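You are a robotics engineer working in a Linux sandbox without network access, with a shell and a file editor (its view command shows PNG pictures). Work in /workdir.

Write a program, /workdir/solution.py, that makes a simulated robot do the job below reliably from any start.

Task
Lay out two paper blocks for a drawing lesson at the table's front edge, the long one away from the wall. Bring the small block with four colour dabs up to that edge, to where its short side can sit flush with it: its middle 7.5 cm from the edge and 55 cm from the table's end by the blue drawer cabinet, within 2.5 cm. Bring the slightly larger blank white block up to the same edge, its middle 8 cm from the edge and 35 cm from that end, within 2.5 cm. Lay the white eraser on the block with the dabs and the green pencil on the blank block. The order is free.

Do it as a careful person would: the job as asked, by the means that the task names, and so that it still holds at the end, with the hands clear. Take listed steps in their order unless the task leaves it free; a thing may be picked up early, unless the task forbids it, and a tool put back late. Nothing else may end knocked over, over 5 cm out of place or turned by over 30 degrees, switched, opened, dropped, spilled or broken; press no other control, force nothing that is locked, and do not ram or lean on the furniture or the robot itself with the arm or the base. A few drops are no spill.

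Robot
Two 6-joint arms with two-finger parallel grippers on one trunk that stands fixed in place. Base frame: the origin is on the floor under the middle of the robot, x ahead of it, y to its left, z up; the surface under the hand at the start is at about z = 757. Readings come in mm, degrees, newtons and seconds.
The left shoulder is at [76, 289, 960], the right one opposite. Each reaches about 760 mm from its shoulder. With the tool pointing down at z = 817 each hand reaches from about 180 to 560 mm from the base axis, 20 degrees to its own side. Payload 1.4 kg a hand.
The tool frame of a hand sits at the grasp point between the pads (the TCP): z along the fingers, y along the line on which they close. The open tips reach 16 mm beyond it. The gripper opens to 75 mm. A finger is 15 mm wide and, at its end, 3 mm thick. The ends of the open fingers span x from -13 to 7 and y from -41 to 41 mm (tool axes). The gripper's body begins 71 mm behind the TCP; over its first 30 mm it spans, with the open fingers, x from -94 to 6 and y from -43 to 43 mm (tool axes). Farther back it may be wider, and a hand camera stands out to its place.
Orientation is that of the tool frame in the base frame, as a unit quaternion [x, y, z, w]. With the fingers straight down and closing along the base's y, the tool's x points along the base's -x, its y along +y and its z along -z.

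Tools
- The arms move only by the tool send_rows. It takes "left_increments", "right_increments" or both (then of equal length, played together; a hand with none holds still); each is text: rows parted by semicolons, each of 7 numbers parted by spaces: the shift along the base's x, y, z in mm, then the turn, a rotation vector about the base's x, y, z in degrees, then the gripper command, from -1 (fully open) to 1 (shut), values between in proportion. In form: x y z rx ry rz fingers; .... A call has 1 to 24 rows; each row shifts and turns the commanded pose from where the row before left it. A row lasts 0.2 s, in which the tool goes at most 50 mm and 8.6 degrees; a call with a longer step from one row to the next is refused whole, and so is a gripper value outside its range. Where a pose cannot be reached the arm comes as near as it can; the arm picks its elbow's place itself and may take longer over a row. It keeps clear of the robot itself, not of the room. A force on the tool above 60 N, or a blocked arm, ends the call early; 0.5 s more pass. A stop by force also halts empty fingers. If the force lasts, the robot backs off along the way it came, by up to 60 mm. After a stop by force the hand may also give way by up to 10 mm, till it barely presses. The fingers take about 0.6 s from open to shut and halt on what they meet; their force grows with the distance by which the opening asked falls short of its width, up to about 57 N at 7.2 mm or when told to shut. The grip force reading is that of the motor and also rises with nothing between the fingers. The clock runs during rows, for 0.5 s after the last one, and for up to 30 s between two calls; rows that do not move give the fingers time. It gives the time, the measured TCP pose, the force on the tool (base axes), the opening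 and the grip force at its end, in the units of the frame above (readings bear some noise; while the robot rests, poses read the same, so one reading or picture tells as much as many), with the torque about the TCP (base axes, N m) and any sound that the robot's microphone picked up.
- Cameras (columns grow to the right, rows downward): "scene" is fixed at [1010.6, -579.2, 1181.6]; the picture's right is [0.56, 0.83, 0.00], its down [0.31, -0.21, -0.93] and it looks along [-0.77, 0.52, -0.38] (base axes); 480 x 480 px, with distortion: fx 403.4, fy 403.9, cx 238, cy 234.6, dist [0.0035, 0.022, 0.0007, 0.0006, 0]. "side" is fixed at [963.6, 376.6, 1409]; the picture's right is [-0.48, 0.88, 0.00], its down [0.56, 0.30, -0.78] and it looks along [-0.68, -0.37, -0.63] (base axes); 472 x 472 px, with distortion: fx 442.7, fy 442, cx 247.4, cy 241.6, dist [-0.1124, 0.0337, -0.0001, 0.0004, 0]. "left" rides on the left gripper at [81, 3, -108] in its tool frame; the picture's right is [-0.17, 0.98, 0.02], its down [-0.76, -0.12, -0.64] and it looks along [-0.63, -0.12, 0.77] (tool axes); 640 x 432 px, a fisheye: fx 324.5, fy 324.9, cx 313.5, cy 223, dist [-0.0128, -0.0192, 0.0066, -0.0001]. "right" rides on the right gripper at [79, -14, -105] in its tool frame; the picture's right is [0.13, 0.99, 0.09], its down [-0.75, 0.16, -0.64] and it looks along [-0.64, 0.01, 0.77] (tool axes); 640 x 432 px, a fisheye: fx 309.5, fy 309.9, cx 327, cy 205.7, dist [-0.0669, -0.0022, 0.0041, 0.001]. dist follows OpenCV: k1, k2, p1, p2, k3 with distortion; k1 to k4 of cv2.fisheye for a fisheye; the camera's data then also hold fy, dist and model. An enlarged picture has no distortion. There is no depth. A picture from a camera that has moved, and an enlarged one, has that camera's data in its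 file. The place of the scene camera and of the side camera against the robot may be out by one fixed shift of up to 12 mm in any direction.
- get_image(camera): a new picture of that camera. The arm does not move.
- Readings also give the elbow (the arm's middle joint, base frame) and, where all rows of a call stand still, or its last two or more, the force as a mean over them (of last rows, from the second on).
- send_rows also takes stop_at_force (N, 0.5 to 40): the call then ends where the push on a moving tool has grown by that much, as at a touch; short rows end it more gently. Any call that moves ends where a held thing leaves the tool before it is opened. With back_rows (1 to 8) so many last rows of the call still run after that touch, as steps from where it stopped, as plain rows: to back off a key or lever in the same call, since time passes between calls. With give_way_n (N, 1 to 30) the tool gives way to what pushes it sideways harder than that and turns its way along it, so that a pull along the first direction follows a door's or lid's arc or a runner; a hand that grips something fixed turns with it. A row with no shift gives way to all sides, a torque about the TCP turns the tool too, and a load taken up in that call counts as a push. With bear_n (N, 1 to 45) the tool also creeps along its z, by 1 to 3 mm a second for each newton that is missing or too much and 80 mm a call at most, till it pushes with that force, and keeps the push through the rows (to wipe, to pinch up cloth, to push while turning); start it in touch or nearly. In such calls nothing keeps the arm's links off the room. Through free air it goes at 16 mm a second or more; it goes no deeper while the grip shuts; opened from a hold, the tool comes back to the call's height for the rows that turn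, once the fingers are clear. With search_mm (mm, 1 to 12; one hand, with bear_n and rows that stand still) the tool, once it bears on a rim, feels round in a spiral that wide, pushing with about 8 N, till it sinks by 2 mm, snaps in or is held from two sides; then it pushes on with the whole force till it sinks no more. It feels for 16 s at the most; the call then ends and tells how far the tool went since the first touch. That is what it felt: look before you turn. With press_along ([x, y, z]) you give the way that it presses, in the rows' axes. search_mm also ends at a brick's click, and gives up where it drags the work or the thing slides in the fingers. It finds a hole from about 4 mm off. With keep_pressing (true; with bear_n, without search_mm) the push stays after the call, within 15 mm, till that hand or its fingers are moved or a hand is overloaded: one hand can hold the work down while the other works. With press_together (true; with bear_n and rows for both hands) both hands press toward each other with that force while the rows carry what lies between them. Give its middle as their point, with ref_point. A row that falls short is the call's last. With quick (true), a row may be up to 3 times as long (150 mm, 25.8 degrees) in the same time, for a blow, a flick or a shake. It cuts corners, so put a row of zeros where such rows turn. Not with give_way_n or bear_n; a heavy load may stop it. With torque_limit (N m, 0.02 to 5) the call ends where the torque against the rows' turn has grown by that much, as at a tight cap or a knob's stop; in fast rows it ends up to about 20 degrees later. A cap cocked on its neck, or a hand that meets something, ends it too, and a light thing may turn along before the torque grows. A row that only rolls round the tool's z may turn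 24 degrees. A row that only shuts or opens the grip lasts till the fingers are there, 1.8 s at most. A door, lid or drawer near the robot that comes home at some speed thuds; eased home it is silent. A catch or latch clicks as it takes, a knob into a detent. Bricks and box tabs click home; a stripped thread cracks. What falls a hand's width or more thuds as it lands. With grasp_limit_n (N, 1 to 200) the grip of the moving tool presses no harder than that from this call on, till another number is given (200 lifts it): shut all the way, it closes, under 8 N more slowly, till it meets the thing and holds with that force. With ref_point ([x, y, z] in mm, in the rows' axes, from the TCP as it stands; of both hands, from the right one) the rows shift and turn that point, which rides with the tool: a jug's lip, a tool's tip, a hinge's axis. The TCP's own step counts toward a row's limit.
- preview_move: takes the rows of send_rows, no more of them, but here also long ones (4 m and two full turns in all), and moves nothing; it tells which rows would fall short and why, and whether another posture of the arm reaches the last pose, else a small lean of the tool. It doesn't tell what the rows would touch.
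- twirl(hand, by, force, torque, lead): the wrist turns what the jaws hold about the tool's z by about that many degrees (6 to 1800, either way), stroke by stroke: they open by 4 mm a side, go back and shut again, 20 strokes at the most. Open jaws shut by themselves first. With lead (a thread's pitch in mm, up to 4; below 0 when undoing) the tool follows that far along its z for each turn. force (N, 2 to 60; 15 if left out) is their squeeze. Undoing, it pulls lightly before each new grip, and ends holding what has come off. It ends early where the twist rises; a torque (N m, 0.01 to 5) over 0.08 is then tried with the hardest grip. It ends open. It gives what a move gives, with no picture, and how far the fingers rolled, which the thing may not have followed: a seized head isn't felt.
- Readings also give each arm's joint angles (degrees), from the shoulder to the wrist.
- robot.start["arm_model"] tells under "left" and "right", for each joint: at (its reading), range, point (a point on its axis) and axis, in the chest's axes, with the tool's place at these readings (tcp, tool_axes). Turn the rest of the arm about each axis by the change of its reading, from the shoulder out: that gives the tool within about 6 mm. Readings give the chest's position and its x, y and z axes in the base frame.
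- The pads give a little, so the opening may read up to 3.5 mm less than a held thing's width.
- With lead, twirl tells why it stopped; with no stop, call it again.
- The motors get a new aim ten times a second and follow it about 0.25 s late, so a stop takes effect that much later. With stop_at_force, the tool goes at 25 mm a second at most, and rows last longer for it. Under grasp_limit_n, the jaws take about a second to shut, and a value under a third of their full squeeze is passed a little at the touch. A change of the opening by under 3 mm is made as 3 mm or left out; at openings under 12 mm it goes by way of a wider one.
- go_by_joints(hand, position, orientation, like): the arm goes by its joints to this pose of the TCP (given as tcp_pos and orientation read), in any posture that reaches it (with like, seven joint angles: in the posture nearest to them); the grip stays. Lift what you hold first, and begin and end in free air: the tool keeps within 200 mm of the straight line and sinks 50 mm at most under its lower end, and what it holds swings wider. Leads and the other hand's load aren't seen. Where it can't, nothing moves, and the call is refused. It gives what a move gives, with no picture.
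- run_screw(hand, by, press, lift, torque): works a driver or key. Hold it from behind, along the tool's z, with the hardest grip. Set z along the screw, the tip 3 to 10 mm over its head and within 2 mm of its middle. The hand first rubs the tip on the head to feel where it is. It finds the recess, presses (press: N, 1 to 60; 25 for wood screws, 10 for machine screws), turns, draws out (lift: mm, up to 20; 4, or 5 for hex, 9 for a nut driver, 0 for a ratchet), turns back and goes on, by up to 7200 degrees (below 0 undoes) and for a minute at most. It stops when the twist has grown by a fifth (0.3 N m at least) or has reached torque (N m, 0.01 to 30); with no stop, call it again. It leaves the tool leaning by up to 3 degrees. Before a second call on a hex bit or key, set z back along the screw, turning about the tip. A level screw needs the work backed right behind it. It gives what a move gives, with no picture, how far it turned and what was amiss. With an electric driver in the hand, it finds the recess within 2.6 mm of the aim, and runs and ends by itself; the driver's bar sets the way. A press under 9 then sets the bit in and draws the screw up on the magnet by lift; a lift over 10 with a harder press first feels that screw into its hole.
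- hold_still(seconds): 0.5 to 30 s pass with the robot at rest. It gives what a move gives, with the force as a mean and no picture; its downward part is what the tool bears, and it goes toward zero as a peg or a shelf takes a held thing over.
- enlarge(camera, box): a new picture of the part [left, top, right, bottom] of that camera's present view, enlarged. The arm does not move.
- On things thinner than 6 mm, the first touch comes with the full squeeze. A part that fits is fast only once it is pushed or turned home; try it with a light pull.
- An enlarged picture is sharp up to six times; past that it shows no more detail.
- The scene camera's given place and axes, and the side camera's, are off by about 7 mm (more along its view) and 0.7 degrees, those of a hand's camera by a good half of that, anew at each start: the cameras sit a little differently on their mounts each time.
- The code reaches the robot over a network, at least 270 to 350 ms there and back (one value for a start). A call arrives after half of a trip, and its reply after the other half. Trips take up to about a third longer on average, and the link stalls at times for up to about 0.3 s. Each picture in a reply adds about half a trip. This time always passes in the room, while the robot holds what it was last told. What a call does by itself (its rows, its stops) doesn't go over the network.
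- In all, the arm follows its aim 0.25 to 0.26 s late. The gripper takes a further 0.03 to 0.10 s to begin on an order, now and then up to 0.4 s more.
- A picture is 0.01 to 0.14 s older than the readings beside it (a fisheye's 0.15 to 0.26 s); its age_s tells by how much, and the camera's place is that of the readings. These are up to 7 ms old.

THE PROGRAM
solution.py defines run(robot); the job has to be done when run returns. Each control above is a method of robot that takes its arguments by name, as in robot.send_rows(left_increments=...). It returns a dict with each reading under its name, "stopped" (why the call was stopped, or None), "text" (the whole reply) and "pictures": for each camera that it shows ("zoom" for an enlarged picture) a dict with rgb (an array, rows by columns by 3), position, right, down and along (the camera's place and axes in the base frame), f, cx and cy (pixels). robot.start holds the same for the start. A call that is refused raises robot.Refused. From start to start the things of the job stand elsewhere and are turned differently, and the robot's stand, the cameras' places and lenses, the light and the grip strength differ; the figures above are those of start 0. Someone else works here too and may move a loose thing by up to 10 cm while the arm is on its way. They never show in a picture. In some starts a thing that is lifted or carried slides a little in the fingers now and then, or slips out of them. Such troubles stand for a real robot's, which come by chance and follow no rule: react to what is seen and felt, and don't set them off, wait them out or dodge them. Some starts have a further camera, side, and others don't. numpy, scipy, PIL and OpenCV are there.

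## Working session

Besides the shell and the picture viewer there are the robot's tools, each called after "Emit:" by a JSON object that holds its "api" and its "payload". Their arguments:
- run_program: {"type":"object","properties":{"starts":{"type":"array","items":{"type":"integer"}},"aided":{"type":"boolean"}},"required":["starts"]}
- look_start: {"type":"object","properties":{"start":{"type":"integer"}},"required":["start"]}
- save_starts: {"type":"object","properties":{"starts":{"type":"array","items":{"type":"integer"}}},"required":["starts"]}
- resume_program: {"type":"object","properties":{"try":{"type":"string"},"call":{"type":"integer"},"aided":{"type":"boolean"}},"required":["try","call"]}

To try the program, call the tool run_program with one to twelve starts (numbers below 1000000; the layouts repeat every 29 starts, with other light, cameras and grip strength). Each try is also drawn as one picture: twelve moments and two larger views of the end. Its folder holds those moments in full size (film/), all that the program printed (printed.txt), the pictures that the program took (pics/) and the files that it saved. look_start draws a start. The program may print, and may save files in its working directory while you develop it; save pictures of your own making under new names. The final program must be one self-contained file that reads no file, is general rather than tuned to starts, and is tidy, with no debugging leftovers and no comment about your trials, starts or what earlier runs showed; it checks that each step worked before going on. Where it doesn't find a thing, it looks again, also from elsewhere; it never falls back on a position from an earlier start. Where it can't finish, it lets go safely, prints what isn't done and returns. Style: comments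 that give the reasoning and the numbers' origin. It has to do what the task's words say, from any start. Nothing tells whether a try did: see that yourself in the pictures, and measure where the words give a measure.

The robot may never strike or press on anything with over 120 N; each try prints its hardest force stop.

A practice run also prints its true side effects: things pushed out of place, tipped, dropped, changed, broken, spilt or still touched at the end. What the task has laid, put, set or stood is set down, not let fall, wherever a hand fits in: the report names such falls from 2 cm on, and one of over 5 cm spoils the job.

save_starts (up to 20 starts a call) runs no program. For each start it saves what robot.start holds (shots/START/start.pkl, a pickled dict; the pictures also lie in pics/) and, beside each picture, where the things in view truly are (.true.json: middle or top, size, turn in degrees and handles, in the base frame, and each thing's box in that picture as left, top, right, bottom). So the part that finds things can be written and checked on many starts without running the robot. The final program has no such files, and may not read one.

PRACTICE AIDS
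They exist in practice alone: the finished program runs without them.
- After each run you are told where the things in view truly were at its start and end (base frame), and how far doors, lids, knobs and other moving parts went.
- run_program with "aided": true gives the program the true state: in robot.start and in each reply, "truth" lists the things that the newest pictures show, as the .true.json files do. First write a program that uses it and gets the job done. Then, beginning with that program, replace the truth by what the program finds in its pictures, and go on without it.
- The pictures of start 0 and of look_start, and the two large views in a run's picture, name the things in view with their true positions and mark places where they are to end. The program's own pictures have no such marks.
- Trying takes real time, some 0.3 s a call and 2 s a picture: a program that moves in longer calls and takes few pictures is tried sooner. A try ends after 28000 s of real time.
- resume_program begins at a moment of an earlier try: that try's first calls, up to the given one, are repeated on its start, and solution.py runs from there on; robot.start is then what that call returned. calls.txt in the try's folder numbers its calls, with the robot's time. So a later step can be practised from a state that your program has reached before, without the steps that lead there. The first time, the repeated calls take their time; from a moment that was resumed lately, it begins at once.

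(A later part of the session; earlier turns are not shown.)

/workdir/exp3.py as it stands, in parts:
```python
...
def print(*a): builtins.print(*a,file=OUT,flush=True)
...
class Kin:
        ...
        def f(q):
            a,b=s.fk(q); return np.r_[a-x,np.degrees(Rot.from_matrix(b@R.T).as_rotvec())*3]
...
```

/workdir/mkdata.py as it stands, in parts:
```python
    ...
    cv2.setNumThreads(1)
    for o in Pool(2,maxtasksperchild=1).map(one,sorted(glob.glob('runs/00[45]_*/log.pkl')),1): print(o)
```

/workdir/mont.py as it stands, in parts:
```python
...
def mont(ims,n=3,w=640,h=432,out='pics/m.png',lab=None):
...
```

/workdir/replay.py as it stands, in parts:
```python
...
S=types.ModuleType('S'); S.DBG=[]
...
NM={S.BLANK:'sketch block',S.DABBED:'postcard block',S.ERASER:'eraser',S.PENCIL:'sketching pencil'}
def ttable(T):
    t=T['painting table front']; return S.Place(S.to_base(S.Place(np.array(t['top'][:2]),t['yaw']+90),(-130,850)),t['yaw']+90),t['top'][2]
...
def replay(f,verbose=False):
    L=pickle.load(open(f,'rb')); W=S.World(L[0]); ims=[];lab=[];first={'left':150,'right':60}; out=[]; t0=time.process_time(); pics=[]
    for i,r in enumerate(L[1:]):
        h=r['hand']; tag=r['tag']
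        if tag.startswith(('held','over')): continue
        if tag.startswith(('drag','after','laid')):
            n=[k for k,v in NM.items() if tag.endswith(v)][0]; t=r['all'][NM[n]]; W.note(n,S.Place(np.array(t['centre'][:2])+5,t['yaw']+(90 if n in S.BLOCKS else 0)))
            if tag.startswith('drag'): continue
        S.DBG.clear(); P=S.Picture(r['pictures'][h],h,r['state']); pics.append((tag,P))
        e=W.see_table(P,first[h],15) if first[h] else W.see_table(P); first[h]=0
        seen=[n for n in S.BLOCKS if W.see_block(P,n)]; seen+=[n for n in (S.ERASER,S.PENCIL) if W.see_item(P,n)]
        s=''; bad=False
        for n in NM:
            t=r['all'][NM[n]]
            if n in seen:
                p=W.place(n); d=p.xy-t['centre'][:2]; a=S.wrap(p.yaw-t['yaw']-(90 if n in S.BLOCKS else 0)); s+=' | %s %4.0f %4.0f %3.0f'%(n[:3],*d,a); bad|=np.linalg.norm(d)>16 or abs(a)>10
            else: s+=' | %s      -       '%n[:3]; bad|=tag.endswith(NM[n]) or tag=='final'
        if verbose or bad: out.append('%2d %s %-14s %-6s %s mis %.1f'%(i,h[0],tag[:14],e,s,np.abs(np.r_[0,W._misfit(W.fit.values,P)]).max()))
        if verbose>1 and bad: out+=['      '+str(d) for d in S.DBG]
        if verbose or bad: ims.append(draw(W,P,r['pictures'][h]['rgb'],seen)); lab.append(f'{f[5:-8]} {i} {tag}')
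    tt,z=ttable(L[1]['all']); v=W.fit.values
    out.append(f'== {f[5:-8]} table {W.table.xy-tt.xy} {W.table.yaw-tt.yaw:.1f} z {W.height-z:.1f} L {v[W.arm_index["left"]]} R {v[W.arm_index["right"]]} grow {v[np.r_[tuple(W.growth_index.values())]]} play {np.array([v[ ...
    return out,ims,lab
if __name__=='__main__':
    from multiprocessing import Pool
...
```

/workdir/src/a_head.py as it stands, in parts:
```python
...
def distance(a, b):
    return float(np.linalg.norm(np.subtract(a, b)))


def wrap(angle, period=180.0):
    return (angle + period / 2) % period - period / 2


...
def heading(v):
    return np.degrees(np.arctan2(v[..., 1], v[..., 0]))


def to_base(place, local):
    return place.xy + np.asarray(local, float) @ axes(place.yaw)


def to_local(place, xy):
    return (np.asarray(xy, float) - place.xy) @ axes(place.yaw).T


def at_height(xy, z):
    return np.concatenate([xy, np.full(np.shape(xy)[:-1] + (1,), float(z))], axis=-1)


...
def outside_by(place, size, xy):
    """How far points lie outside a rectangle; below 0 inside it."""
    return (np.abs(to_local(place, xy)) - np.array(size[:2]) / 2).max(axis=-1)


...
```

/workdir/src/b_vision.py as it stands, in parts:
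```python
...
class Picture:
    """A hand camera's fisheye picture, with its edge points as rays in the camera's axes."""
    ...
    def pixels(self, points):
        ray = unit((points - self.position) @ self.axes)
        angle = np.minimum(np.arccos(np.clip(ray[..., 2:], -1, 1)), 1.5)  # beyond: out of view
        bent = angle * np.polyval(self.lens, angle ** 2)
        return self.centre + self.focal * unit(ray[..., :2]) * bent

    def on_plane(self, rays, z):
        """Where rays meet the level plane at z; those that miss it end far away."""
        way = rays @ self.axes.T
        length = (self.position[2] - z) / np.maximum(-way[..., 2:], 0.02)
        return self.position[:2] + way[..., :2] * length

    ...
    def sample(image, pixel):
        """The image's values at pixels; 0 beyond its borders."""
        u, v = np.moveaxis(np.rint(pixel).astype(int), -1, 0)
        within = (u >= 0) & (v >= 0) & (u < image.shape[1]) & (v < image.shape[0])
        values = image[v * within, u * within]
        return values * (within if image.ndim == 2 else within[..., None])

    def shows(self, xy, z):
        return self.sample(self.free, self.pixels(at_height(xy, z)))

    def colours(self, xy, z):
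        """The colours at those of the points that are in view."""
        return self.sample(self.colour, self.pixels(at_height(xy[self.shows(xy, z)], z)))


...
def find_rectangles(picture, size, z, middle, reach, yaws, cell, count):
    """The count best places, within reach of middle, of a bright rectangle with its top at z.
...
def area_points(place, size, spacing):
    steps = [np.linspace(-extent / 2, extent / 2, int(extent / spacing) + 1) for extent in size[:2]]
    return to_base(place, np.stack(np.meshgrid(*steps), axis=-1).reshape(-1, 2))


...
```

View /workdir/pics/m.png

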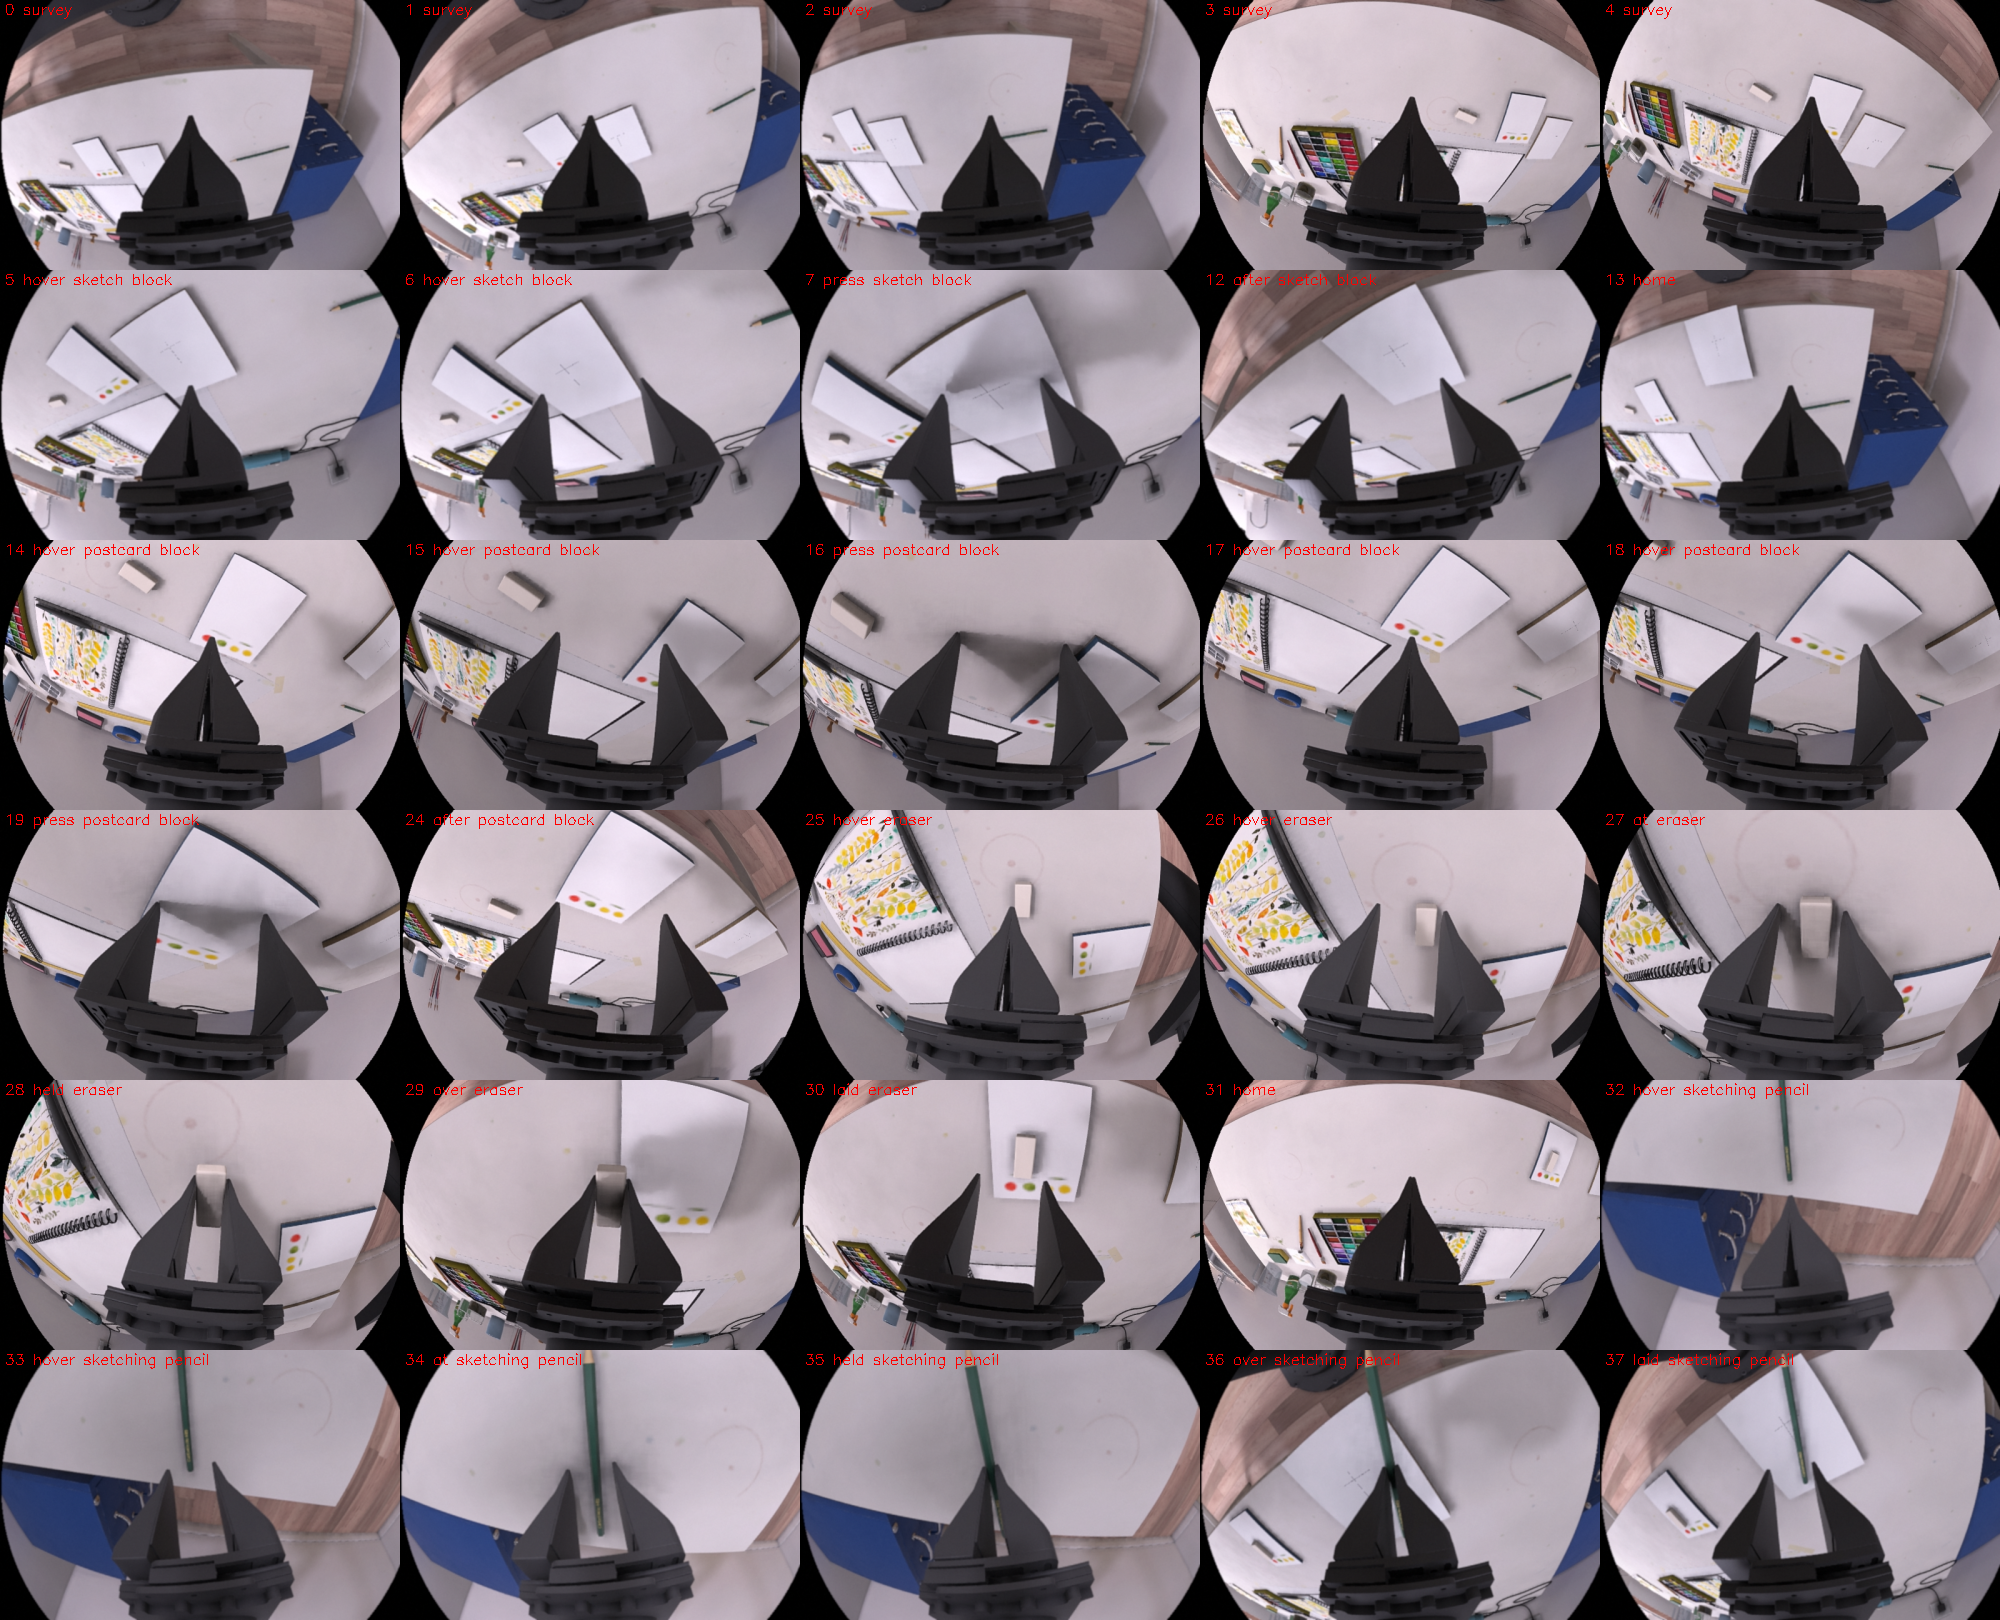

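```bash
cd /workdir && cat > feat.py <<'E'
from replay import *
def pictures(f):
    L=pickle.load(open(f,'rb')); C=pickle.load(open(f[:-7]+'cal.pkl','rb'))
    for i,r in enumerate(L[1:]):
        h=r['hand']
        if r['tag'].startswith(('drag','held','over')): continue
        P=S.Picture(r['pictures'][h],h,r['state']); P.position,P.axes=C['cams'][i]
        tt,z=ttable(L[1]['all']); tab=S.Place(*C['table'])
        T={n:S.Place(S.to_base(tab,S.to_local(tt,r['all'][v]['centre'][:2])),r['all'][v]['yaw']+(90 if n in S.BLOCKS else 0)-tt.yaw+tab.yaw) for n,v in NM.items()}
        yield i,r,P,tab,C['z'],T
def one(f):
    out=[]
    for i,r,P,tab,z,T in pictures(f):
        if r['tag'].startswith(('press','at ')): continue
        for n in S.BLOCKS:
            for sc,pl in S.find_rectangles(P,S.SIZE[n],z+8,S.to_base(tab,(190,-550)),(290,580),np.arange(-90,90,4.),4.,4):
                a,b=S.to_local(tab,pl.xy)
                if sc<.3 or not(-10<a<400 and -1100<b<10): continue
                inner=S.area_points(pl,np.subtract(S.SIZE[n],16),3); sh=P.shows(inner,z+8); c=P.colours(inner,z+8)
                if len(c)==0: continue
                sl=P.sample(P.slope,P.pixels(S.at_height(inner[sh],z+8)))
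                lab=[k for k in S.BLOCKS if S.distance(T[k].xy,pl.xy)<20]
                out.append(dict(f=f[5:-8],i=i,tag=r['tag'],n=n,lab=lab[0] if lab else None,sc=sc,view=sh.mean(),rng=S.distance(np.r_[pl.xy,z],P.position),h=P.position[2]-z,clutter=np.mean(sl>.025),warm=np.mean((c[:,0]-c[:,2]>.2*c[:,0])&(c[:,0]>.75*np.median(c[:,0]))),med=np.median(c),blue=np.median(c[:,2]/c[:,0]),loc=(a,b),err=S.distance(T[n].xy,pl.xy)))
    return out
if __name__=='__main__':
    from multiprocessing import Pool
    cv2.setNumThreads(1)
    O=sum(Pool(2,maxtasksperchild=1).map(one,sorted(glob.glob('runs/00[45]_*/log.pkl')),1),[]); pickle.dump(O,open('feat.pkl','wb'))
E
export OMP_NUM_THREADS=1 OPENBLAS_NUM_THREADS=1; time python3 feat.py; cat > t3.py <<'E'
import pickle,numpy as np
O=pickle.load(open('feat.pkl','rb'))
for n in ('blank block','dabbed block'):
  for lab in ('blank block','dabbed block',None):
    X=[o for o in O if o['n']==n and o['lab']==lab and o['rng']<1.8*o['h'] and o['view']>.75]
    print(n,'<-',lab,len(X))
    for k in('sc','clutter','warm','med','blue'):
        if X: print('    ',k,np.percentile([o[k] for o in X],[0,2,10,50,90,98,100]).round(3))
E
python3 t3.py
```

```text
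blank block <- blank block 156
     sc [0.428 0.472 0.625 0.809 0.96  1.    1.   ]
     clutter [0.    0.    0.    0.005 0.107 0.161 0.173]
     warm [0.    0.    0.    0.    0.001 0.003 0.005]
     med [0.725 0.792 0.875 1.    1.1   1.16  1.199]
     blue [0.951 0.971 1.016 1.036 1.048 1.06  1.093]
blank block <- dabbed block 64
     sc [0.3   0.318 0.353 0.461 0.55  0.721 0.86 ]
     clutter [0.094 0.1   0.116 0.173 0.294 0.334 0.372]
     warm [0.    0.015 0.017 0.027 0.032 0.035 0.035]
     med [0.862 0.867 0.936 1.026 1.129 1.198 1.208]
     blue [0.97  1.01  1.024 1.037 1.047 1.064 1.071]
blank block <- None 102
     sc [0.3   0.31  0.323 0.444 0.571 0.706 0.75 ]
     clutter [0.    0.    0.019 0.085 0.639 0.848 0.909]
     warm [0.    0.    0.    0.    0.263 0.482 0.552]
     med [0.372 0.387 0.802 0.957 1.01  1.069 1.188]
     blue [0.662 0.784 0.948 0.995 1.031 1.046 1.055]
dabbed block <- blank block 16
     sc [0.3   0.308 0.325 0.369 0.431 0.516 0.55 ]
     clutter [0.    0.    0.    0.006 0.013 0.049 0.064]
     warm [0. 0. 0. 0. 0. 0. 0.]
     med [0.886 0.903 0.946 1.007 1.091 1.12  1.128]
     blue [1.001 1.007 1.022 1.035 1.047 1.077 1.089]
dabbed block <- dabbed block 150
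     sc [0.475 0.5   0.624 0.844 1.    1.    1.   ]
     clutter [0.026 0.057 0.085 0.135 0.252 0.291 0.309]
     warm [0.    0.014 0.022 0.034 0.041 0.044 0.052]
     med [0.869 0.883 0.948 1.025 1.144 1.205 1.231]
     blue [0.965 0.973 1.009 1.038 1.048 1.063 1.072]
dabbed block <- None 86
     sc [0.3   0.305 0.319 0.443 0.647 0.748 0.778]
     clutter [0.    0.001 0.006 0.078 0.678 0.773 0.868]
     warm [0.    0.    0.    0.    0.308 0.467 0.569]
     med [0.376 0.476 0.802 0.953 1.017 1.068 1.082]
     blue [0.684 0.791 0.961 0.994 1.036 1.045 1.049]
real	0m43.582s
user	1m22.733s
sys	0m1.384s
```

```bash
cd /workdir && cat > t3.py <<'E'
import pickle,numpy as np
O=pickle.load(open('feat.pkl','rb'))
def p(o): print(o['f'],o['i'],o['tag'][:12],o['n'][:3],'<-',o['lab'],*['%s %.3f'%(k,o[k]) for k in('sc','view','clutter','warm','med','blue')],'r/h %.0f %.0f'%(o['rng'],o['h']),np.round(o['loc']),round(o['err']))
print('false')
for o in O:
    if o['lab']!=o['n'] and o['sc']>.52 and o['view']>.7 and o['rng']<2.2*o['h'] and o['clutter']<.4 and (o['warm']<.008 if o['n'][0]=='b' else .008<o['warm']<.08): p(o)
print('true odd')
for o in O:
    if o['lab']==o['n']=='dabbed block' and o['warm']<.014 and o['view']>.7 and o['rng']<2.2*o['h']: p(o)
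E
python3 t3.py
```

```text
false
004_start0 0 survey bla <- dabbed block sc 0.588 view 1.000 clutter 0.237 warm 0.002 med 1.121 blue 1.035 r/h 753 343 [ 167. -722.] 322
004_start0 14 home bla <- dabbed block sc 0.587 view 1.000 clutter 0.233 warm 0.004 med 1.105 blue 0.994 r/h 754 343 [ 167. -722.] 378
004_start12 13 after sketch bla <- None sc 0.550 view 0.994 clutter 0.053 warm 0.000 med 0.937 blue 0.997 r/h 257 212 [  44. -215.] 137
004_start12 28 laid eraser bla <- None sc 0.545 view 1.000 clutter 0.073 warm 0.000 med 1.001 blue 1.000 r/h 398 216 [  57. -241.] 109
004_start12 31 hover sketch bla <- None sc 0.540 view 0.870 clutter 0.019 warm 0.000 med 0.929 blue 1.002 r/h 209 179 [  72. -210.] 137
004_start12 31 hover sketch bla <- None sc 0.625 view 0.995 clutter 0.079 warm 0.000 med 0.982 blue 0.999 r/h 210 179 [ 34. -58.] 293
004_start25 23 after postca bla <- None sc 0.540 view 0.926 clutter 0.059 warm 0.000 med 0.981 blue 1.011 r/h 225 199 [  53. -517.] 166
005_start14 16 hover postca bla <- None sc 0.610 view 0.970 clutter 0.031 warm 0.000 med 1.008 blue 1.019 r/h 224 204 [ 189. -722.] 362
005_start14 18 hover postca bla <- None sc 0.560 view 0.956 clutter 0.053 warm 0.000 med 1.054 blue 1.005 r/h 267 248 [ 189. -722.] 362
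005_start14 19 hover postca bla <- None sc 0.525 view 0.865 clutter 0.049 warm 0.000 med 0.989 blue 1.006 r/h 223 199 [ 189. -722.] 362
005_start28 33 laid sketchi bla <- None sc 0.582 view 1.000 clutter 0.054 warm 0.000 med 1.006 blue 0.989 r/h 253 210 [ 46. -88.] 157
005_start8 14 hover postca bla <- None sc 0.535 view 0.800 clutter 0.042 warm 0.000 med 1.028 blue 1.039 r/h 225 182 [ 144. -508.] 171
true odd
004_start0 0 survey dab <- dabbed block sc 1.000 view 1.000 clutter 0.182 warm 0.002 med 1.125 blue 1.036 r/h 753 343 [ 167. -722.] 5
004_start0 14 home dab <- dabbed block sc 1.000 view 1.000 clutter 0.177 warm 0.005 med 1.106 blue 0.993 r/h 754 343 [ 167. -722.] 5
004_start0 23 hover eraser dab <- dabbed block sc 0.650 view 0.762 clutter 0.057 warm 0.000 med 1.084 blue 1.045 r/h 390 229 [ 130. -590.] 2
004_start0 35 laid sketchi dab <- dabbed block sc 0.600 view 0.727 clutter 0.229 warm 0.000 med 1.080 blue 1.024 r/h 377 218 [ 130. -594.] 3
004_start12 1 survey dab <- dabbed block sc 1.000 view 1.000 clutter 0.164 warm 0.013 med 1.155 blue 1.010 r/h 606 323 [ 224. -533.] 5
004_start5 4 survey dab <- dabbed block sc 0.572 view 0.807 clutter 0.085 warm 0.014 med 0.964 blue 1.044 r/h 511 325 [ 180. -571.] 2
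004_start9 7 hover sketch dab <- dabbed block sc 0.613 view 0.824 clutter 0.077 warm 0.000 med 1.060 blue 1.040 r/h 399 188 [ 248. -647.] 1
005_start10 6 hover sketch dab <- dabbed block sc 0.700 view 0.863 clutter 0.043 warm 0.011 med 1.164 blue 1.036 r/h 351 186 [ 172. -637.] 2
005_start24 1 survey dab <- dabbed block sc 0.625 view 0.761 clutter 0.026 warm 0.009 med 1.143 blue 1.043 r/h 479 357 [ 207. -573.] 1
005_start8 1 survey dab <- dabbed block sc 0.650 view 0.708 clutter 0.004 warm 0.000 med 1.035 blue 1.036 r/h 414 344 [ 159. -537.] 4
```

```bash
cd /workdir && cat > feat2.py <<'E'
from feat import *
def one(f):
    out=[]
    for i,r,P,tab,z0,T in pictures(f):
        z=z0+(8 if r['all']['eraser']['foot_top_z'][0]>r['all']['postcard block']['foot_top_z'][0]+4 else 0)
        for k,size in enumerate(((50,21,12),(50,12,21))):
            for sc,pl in S.find_rectangles(P,size,z+size[2],P.on_plane(np.array([0,-.3,1.]),z),260,np.arange(-90,90,10.),2.,5):
                a,b=S.to_local(tab,pl.xy)
                if sc<.4 or not(-10<a<400 and -1100<b<10): continue
                inner=S.area_points(pl,np.multiply(size,.6),2); sh=P.shows(S.area_points(pl,size,3),z+size[2]); top=P.colours(inner,z+size[2])
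                ar=S.area_points(pl,np.add(size,70),3); d=S.outside_by(pl,size,ar)
                far=ar[d>20]; around=P.colours(far,z+size[2]); rim=P.colours(ar[(d>1)&(d<6)],z+size[2])
                if len(top)==0 or len(around)==0 or len(rim)==0: continue
                sl=P.sample(P.slope,P.pixels(S.at_height(far[P.shows(far,z+size[2])],z+size[2])))
                t=np.median(top,0); ao=np.median(around,0)
                out.append(dict(f=f[5:-8],i=i,tag=r['tag'],k=k,lab=S.distance(T[S.ERASER].xy,pl.xy)<20,sc=sc,view=sh.mean(),rng=S.distance(np.r_[pl.xy,z],P.position),h=P.position[2]-z,clutter=np.mean(sl>.025),plain=np.mean(around.min(axis=1) > np.maximum(0.8 * around.max(axis=1), 0.45)),top=t.mean()/ao.mean(),blue=t[2]/t[0]/(ao[2]/ao[0]),flat=top.mean(1).std()/t.mean(),rim=np.percentile(rim.mean(1),20)/ao.mean(),loc=(a,b),err=S.distance(T[S.ERASER].xy,pl.xy),dy=abs(S.wrap(pl.yaw-T[S.ERASER].yaw)),px=P.pixels(np.r_[pl.xy,z+size[2]])))
    return out
if __name__=='__main__':
    from multiprocessing import Pool
    cv2.setNumThreads(1)
    O=sum(Pool(2,maxtasksperchild=1).map(one,sorted(glob.glob('runs/00[45]_*/log.pkl')),1),[]); pickle.dump(O,open('feat2.pkl','wb'))
E
export OMP_NUM_THREADS=1 OPENBLAS_NUM_THREADS=1; time python3 feat2.py; cat > t4.py <<'E'
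import pickle,numpy as np
np.set_printoptions(suppress=True)
O=pickle.load(open('feat2.pkl','rb'))
for k in (0,1):
  for lab in (True,False):
    X=[o for o in O if o['k']==k and o['lab']==lab and o['rng']<1.6*o['h'] and o['view']>.9 and (lab or o['sc']>.5)]
    print(k,lab,len(X))
    for q in('sc','clutter','plain','top','blue','flat','rim','err','dy')[:9 if lab else 7]:
        if X: print('    ',q,np.percentile([o[q] for o in X],[0,2,10,50,90,98,100]).round(3))
E
python3 t4.py
```

```text
0 True 101
     sc [0.438 0.52  0.585 0.925 1.    1.    1.   ]
     clutter [0.    0.    0.    0.008 0.132 0.274 0.361]
     plain [0.767 0.873 0.946 1.    1.    1.    1.   ]
     top [0.574 0.673 0.844 0.99  1.085 1.136 1.145]
     blue [0.898 0.905 0.928 0.955 0.97  0.987 1.059]
     flat [0.002 0.003 0.004 0.009 0.057 0.329 0.39 ]
     rim [0.255 0.337 0.495 0.652 0.742 0.791 0.818]
     err [ 0.316  0.403  0.917  2.778  7.375 12.233 19.893]
     dy [ 0.189  0.274  0.42   3.549  8.797  9.299 84.662]
0 False 45
     sc [0.502 0.502 0.507 0.587 0.705 0.741 0.77 ]
     clutter [0.011 0.021 0.032 0.093 0.614 0.767 0.809]
     plain [0.312 0.326 0.453 0.717 0.99  1.    1.   ]
     top [0.215 0.244 0.531 0.967 1.095 1.204 1.406]
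     blue [0.625 0.654 0.699 0.997 1.061 1.46  1.931]
     flat [0.009 0.014 0.025 0.069 0.28  0.831 0.905]
     rim [0.203 0.232 0.289 0.581 0.909 1.002 1.27 ]
1 True 33
     sc [0.42  0.422 0.425 0.465 0.654 0.8   0.808]
     clutter [0.    0.    0.    0.003 0.062 0.105 0.144]
     plain [0.936 0.961 0.985 1.    1.    1.    1.   ]
     top [0.738 0.753 0.851 0.995 1.102 1.118 1.14 ]
     blue [0.919 0.93  0.938 0.958 0.98  1.022 1.061]
     flat [0.002 0.002 0.003 0.007 0.054 0.078 0.096]
     rim [0.419 0.446 0.604 0.71  0.842 0.897 0.904]
     err [ 2.483  2.615  3.544  6.264 14.308 16.623 18.632]
     dy [ 0.189  0.243  0.303  5.368  9.299 11.168 14.49 ]
1 False 109
     sc [0.502 0.505 0.535 0.583 0.726 0.786 0.84 ]
     clutter [0.015 0.025 0.035 0.089 0.507 0.624 0.776]
     plain [0.191 0.332 0.428 0.697 0.928 0.988 0.998]
     top [0.157 0.274 0.503 0.818 1.022 1.093 1.125]
     blue [0.587 0.597 0.658 0.938 1.09  1.537 1.995]
     flat [0.013 0.015 0.02  0.043 0.213 0.267 0.405]
     rim [0.133 0.16  0.276 0.575 0.86  0.94  0.996]
real	0m32.638s
user	1m2.305s
sys	0m0.737s
```

```bash
cd /workdir && cat > t4.py <<'E'
import pickle,numpy as np,cv2,mont
O=pickle.load(open('feat2.pkl','rb'))
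def ok(o): return o['rng']<1.6*o['h'] and o['view']>.9
A=[o for o in O if ok(o) and not o['lab'] and o['sc']>.55 and o['plain']>.75 and o['flat']<.08 and o['top']>.65 and .85<o['blue']<1.02]
B=[o for o in O if ok(o) and o['lab'] and o['k']==0 and (o['sc']<.65 or o['flat']>.08 or o['err']>8)]
I=[];Lb=[];C={}
for o in A+B:
    if o['f'] not in C: C={o['f']:pickle.load(open(f'runs/{o["f"]}/log.pkl','rb'))}
    r=C[o['f']][o['i']+1]; im=r['pictures'][r['hand']]['rgb'][...,::-1].copy(); u,v=o['px'].astype(int); cv2.circle(im,(u,v),2,(0,0,255),-1)
    I.append(cv2.getRectSubPix(im,(200,160),(float(u),float(v)))); Lb.append('%s%d %.2f e%.0f %s'%('T' if o['lab'] else 'F',o['k'],o['sc'],o['err'],o['tag'][:8]))
print(len(A),len(B)); mont.mont(I[:42],7,250,200,lab=Lb)
E
python3 t4.py
```

```text
8 26
```

View /workdir/pics/m.png

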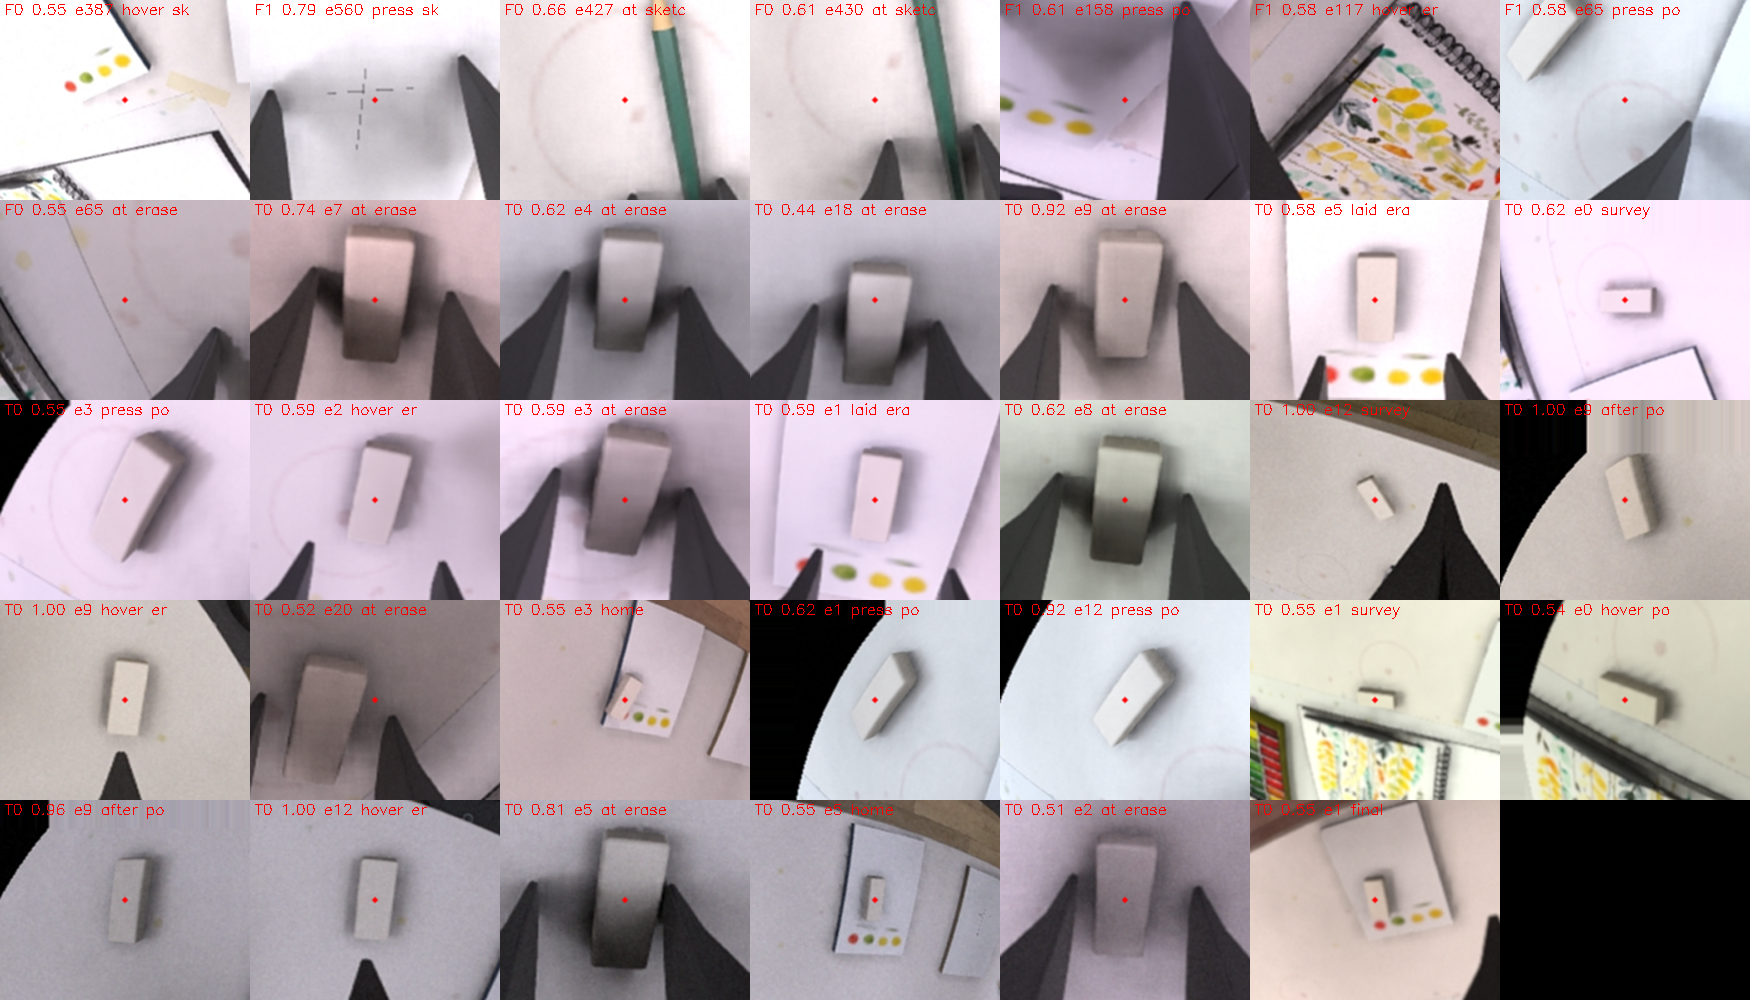

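```bash
cd /workdir && cat > feat3.py <<'E'
from feat import *
np.set_printoptions(precision=2)
def one(f):
    out=[]
    for i,r,P,tab,z,T in pictures(f):
        if r['hand']!='left' or not (i in (0,1) or r['tag'].startswith(('hover sketching','final'))): continue
        p=T[S.PENCIL]; g=np.stack(np.meshgrid(np.arange(-55,55,3.),np.arange(-14,14.1,.5),indexing='ij'),-1); xy=S.to_base(p,g)
        ok=P.shows(xy,z+4).all(1)
        if ok.sum()<10: continue
        c=P.sample(P.colour,P.pixels(S.at_height(xy[ok],z+4))); k=(c[...,1]-c[...,0]).argmax(1); c=np.median(c[np.arange(len(c)),k],0)
        out.append('%d %s g/r %.2f g/b %.2f'%(i,c,c[1]/c[0],c[1]/c[2]))
    return f[5:-8]+' | '.join(out[:4])
if __name__=='__main__':
    from multiprocessing import Pool
    cv2.setNumThreads(1)
    print('\n'.join(Pool(2,maxtasksperchild=1).map(one,sorted(glob.glob('runs/00[45]_*/log.pkl')),1)))
E
export OMP_NUM_THREADS=1 OPENBLAS_NUM_THREADS=1; python3 feat3.py; cat truth.py; cat > t5.py <<'E'
from replay import *
import json,os
for s in range(29):
    T={}
    for f in glob.glob(f'shots/{s}/pics/*.true.json'):
        j=json.load(open(f)); T.update({t['name']:t for t in (j['things'] if isinstance(j,dict) else j)})
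    st=pickle.load(open(f'shots/{s}/start.pkl','rb'))
    o='%2d'%s
    for n,v in NM.items():
        if v not in T: o+=' | -'; continue
        c=np.array(T[v]['centre'][:2]); d=[c-(60,300),c-(60,-300)]; k=0 if n in(S.BLANK,S.PENCIL) else 1
        o+=' | %s r %3.0f (%3.0f) rel %3.0f'%(n[:3],np.linalg.norm(d[k]),np.linalg.norm(d[1-k]),S.wrap(T[v]['yaw']+(90 if n in S.BLOCKS else 0)-S.heading(d[k])))
    print(o,np.round(st['left_tcp_pos']),np.round(st['right_tcp_pos']))
E
python3 t5.py
```

```text
004_start030 [0.36 0.51 0.45] g/r 1.39 g/b 1.12 | 31 [0.36 0.48 0.43] g/r 1.35 g/b 1.12 | 36 [0.45 0.5  0.45] g/r 1.11 g/b 1.13
004_start120 [0.43 0.52 0.49] g/r 1.23 g/b 1.06 | 30 [0.38 0.5  0.47] g/r 1.31 g/b 1.08 | 31 [0.38 0.51 0.46] g/r 1.33 g/b 1.09 | 36 [0.35 0.47 0.46] g/r 1.36 g/b 1.03
004_start160 [0.39613628 0.51313114 0.4756653 ] g/r 1.30 g/b 1.08 | 29 [0.32618853 0.49076042 0.4280716 ] g/r 1.50 g/b 1.15 | 30 [0.29199618 0.48027343 0.42202178] g/r 1.64 g/b 1.14 | 35 [0.31988412 0.4351735  0.4038767 ] g/r 1.36 g/b 1.08
004_start250 [0.35762605 0.4575439  0.4177287 ] g/r 1.28 g/b 1.10 | 31 [0.31300265 0.44175634 0.37895304] g/r 1.41 g/b 1.17 | 32 [0.2979357 0.4414228 0.3760642] g/r 1.48 g/b 1.17 | 37 [0.3156827  0.44239426 0.4084202 ] g/r 1.40 g/b 1.08
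004_start50 [0.47917205 0.50494313 0.45135552] g/r 1.05 g/b 1.12 | 29 [0.27612045 0.41666177 0.3678342 ] g/r 1.51 g/b 1.13 | 30 [0.21379806 0.35296154 0.3033223 ] g/r 1.65 g/b 1.16 | 35 [0.37534416 0.4538993  0.42059487] g/r 1.21 g/b 1.08
004_start90 [0.3620124  0.4350107  0.38099226] g/r 1.20 g/b 1.14 | 30 [0.335867   0.46813887 0.4119786 ] g/r 1.39 g/b 1.14 | 31 [0.3340646 0.4572776 0.4074073] g/r 1.37 g/b 1.12 | 36 [0.3497594 0.4511    0.4024244] g/r 1.29 g/b 1.12
005_start100 [0.4435794  0.5770705  0.51970494] g/r 1.30 g/b 1.11 | 1 [0.3534331  0.47149917 0.42162263] g/r 1.33 g/b 1.12 | 28 [0.29717404 0.47448134 0.4009288 ] g/r 1.60 g/b 1.18 | 29 [0.3155649  0.48678726 0.4103861 ] g/r 1.54 g/b 1.19
005_start140 [0.30316812 0.40076864 0.37034395] g/r 1.32 g/b 1.08 | 1 [0.3036672  0.39411548 0.3526801 ] g/r 1.30 g/b 1.12 | 36 [0.40405452 0.50897104 0.48294637] g/r 1.26 g/b 1.05 | 37 [0.36872032 0.49678943 0.46327758] g/r 1.35 g/b 1.07
005_start230 [0.32466832 0.42926976 0.37615204] g/r 1.32 g/b 1.14 | 1 [0.3528421  0.44648996 0.40336585] g/r 1.27 g/b 1.11 | 28 [0.29574394 0.42497844 0.36102226] g/r 1.44 g/b 1.18 | 29 [0.27088448 0.38900173 0.32852715] g/r 1.44 g/b 1.18
005_start240 [0.4060836  0.47280088 0.44596282] g/r 1.16 g/b 1.06 | 1 [0.39228627 0.46861184 0.43736258] g/r 1.19 g/b 1.07 | 32 [0.35386845 0.48023453 0.42311385] g/r 1.36 g/b 1.14 | 33 [0.33293867 0.47621837 0.42108724] g/r 1.43 g/b 1.13
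005_start270 [0.30749118 0.43433598 0.37337512] g/r 1.41 g/b 1.16 | 1 [0.32539257 0.44569537 0.38831878] g/r 1.37 g/b 1.15 | 27 [0.26059473 0.4036732  0.34077784] g/r 1.55 g/b 1.18 | 28 [0.23072842 0.37644187 0.31202248] g/r 1.63 g/b 1.21
005_start281 [0.34313047 0.47169065 0.40426332] g/r 1.37 g/b 1.17 | 28 [0.26627335 0.39492017 0.32440704] g/r 1.48 g/b 1.22 | 29 [0.27912435 0.41644385 0.34248796] g/r 1.49 g/b 1.22 | 34 [0.3382377  0.45319474 0.3895269 ] g/r 1.34 g/b 1.16
005_start40 [0.3172625  0.41816005 0.3587273 ] g/r 1.32 g/b 1.17 | 1 [0.33239657 0.42396048 0.36480218] g/r 1.28 g/b 1.16 | 28 [0.27560025 0.4197401  0.34240928] g/r 1.52 g/b 1.23 | 29 [0.25171435 0.39949057 0.3189754 ] g/r 1.59 g/b 1.25
005_start80 [0.36251867 0.45582706 0.40385568] g/r 1.26 g/b 1.13 | 1 [0.35026452 0.43972617 0.38392207] g/r 1.26 g/b 1.15 | 27 [0.35673067 0.5081392  0.44760075] g/r 1.42 g/b 1.14 | 28 [0.40572658 0.51011723 0.4558141 ] g/r 1.26 g/b 1.12
import json,glob,sys
def truth(s):
    d={}
    for f in sorted(glob.glob(f'shots/{s}/pics/*.true.json')):
        for t in json.load(open(f))['things']:
            d.setdefault(t['name'],t)
    return d
if __name__=='__main__':
    for k,v in truth(0).items(): print(k,{a:b for a,b in v.items() if a not in('name','box')})
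    for s in range(20):
        d=truth(s)
        print('---',s)
        for k in d:
            if 'pan' in k and 'paint pan' in k: continue
            v=d[k]; print('  ',k,v.get('centre',v.get('top')),v.get('size'),v.get('yaw'),v.get('tilt'),v.get('foot_top_z'))
 0 | bla r 496 (558) rel  34 | dab r 366 (665) rel -26 | era r 271 (717) rel  53 | pen r 412 (734) rel -89 [323.  89. 926.] [ 246. -481.  984.]
 1 | bla r 466 (619) rel  23 | dab r 472 (522) rel -26 | era r 335 (585) rel   8 | pen r 425 (805) rel -43 [336. 207. 960.] [ 363. -481.  928.]
 2 | bla r 363 (568) rel  29 | dab r 470 (497) rel -30 | era r 400 (766) rel -77 | pen r 378 (795) rel -86 [ 271.  193. 1024.] [321. -88. 970.]
 3 | bla r 420 (622) rel  11 | dab r 428 (533) rel -36 | era r 261 (634) rel  27 | pen r 404 (762) rel -59 [292. 161. 994.] [ 312. -114.  978.]
 4 | bla r 370 (656) rel  15 | dab r 547 (479) rel -35 | era r 328 (599) rel  90 | pen r 287 (703) rel  14 [300. 300. 972.] [271. -32. 957.]
 5 | bla r 535 (720) rel  -8 | dab r 482 (561) rel -34 | era r 346 (724) rel  29 | pen r 532 (850) rel  78 [333. 210. 979.] [ 277. -441.  969.]
 6 | bla r 497 (598) rel  11 | dab r 448 (656) rel  -0 | era r 365 (732) rel  70 | pen r 376 (668) rel  52 [312. 122. 944.] [ 253. -477. 1012.]
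 7 | bla r 430 (557) rel  23 | dab r 424 (624) rel -17 | era r 312 (650) rel  14 | pen r 383 (761) rel -50 [ 293.  164. 1017.] [ 343. -514.  916.]
 8 | bla r 446 (595) rel  27 | dab r 491 (498) rel -33 | era r 349 (591) rel -84 | pen r 356 (792) rel -73 [308. 247. 925.] [ 290. -420.  979.]
 9 | bla r 472 (648) rel  16 | dab r 533 (645) rel -30 | era r 344 (585) rel  25 | pen r 483 (799) rel -78 [341. 195. 958.] [ 282. -433.  961.]
10 | bla r 405 (584) rel  26 | dab r 410 (530) rel -26 | era r 437 (671) rel -76 | pen r 224 (671) rel -16 [ 299.  148. 1018.] [ 286. -430.  998.]
11 | bla r 474 (587) rel  36 | dab r 401 (562) rel -24 | era r 400 (758) rel -80 | pen r 395 (748) rel -85 [300. 148. 985.] [ 359. -163.  927.]
12 | bla r 397 (683) rel   4 | dab r 533 (472) rel -31 | era r 340 (638) rel  -7 | pen r 252 (760) rel -23 [324. 291. 938.] [270. -43. 975.]
13 | bla r 505 (530) rel  27 | dab r 346 (590) rel -24 | era r 429 (807) rel -82 | pen r 339 (664) rel  -0 [319.  89. 960.] [ 318. -233.  961.]
14 | bla r 547 (596) rel  30 | dab r 479 (599) rel -22 | era r 423 (733) rel -31 | pen r 468 (768) rel -86 [348. 185. 957.] [ 269. -453.  957.]
15 | bla r 480 (644) rel  13 | dab r 511 (577) rel -27 | era r 429 (689) rel  81 | pen r 496 (791) rel  71 [ 304.  133. 1009.] [ 279. -441.  998.]
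16 | bla r 498 (705) rel -11 | dab r 526 (510) rel -40 | era r 354 (723) rel  65 | pen r 425 (821) rel   4 [342. 200. 932.] [324. -82. 932.]
17 | bla r 535 (600) rel  33 | dab r 469 (608) rel -20 | era r 450 (726) rel   7 | pen r 472 (812) rel   5 [377. 223. 948.] [ 373. -126.  920.]
18 | bla r 513 (618) rel  29 | dab r 448 (628) rel -25 | era r 341 (687) rel -64 | pen r 346 (720) rel -14 [309. 130. 966.] [ 261. -462. 1000.]
19 | bla r 460 (560) rel  25 | dab r 457 (591) rel -25 | era r 358 (667) rel -25 | pen r 394 (710) rel -50 [363. 155. 923.] [ 368. -141.  922.]
20 | bla r 396 (521) rel  30 | dab r 351 (580) rel -21 | era r 367 (753) rel  76 | pen r 261 (679) rel  80 [321.  90. 943.] [ 337. -204.  943.]
21 | bla r 505 (608) rel  18 | dab r 408 (606) rel -25 | era r 351 (702) rel -32 | pen r 476 (791) rel   8 [ 296.  153. 1012.] [ 328. -521.  932.]
22 | bla r 414 (566) rel  26 | dab r 444 (556) rel -27 | era r 320 (657) rel -33 | pen r 400 (755) rel -85 [ 298.  150. 1000.] [ 278. -443.  954.]
23 | bla r 364 (640) rel  15 | dab r 475 (521) rel -35 | era r 470 (685) rel  89 | pen r 327 (729) rel  19 [298. 258. 988.] [ 371. -456.  924.]
24 | bla r 553 (637) rel  26 | dab r 517 (585) rel -22 | era r 475 (692) rel  61 | pen r 516 (861) rel  87 [356. 171. 956.] [ 309. -126.  960.]
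25 | bla r 568 (557) rel  20 | dab r 473 (646) rel -13 | era r 427 (716) rel -21 | pen r 445 (832) rel -32 [316. 104. 955.] [ 350. -180.  932.]
26 | bla r 473 (559) rel  24 | dab r 383 (615) rel -21 | era r 441 (768) rel -71 | pen r 402 (735) rel -39 [358. 163. 926.] [ 257. -472. 1019.]
27 | bla r 347 (595) rel  24 | dab r 419 (567) rel -19 | era r 286 (574) rel  -1 | pen r 380 (757) rel  50 [298. 150. 974.] [ 358. -483.  921.]
28 | bla r 518 (576) rel  24 | dab r 517 (614) rel -35 | era r 394 (810) rel -38 | pen r 394 (696) rel  25 [319.  91. 928.] [ 299. -147. 1000.]
```

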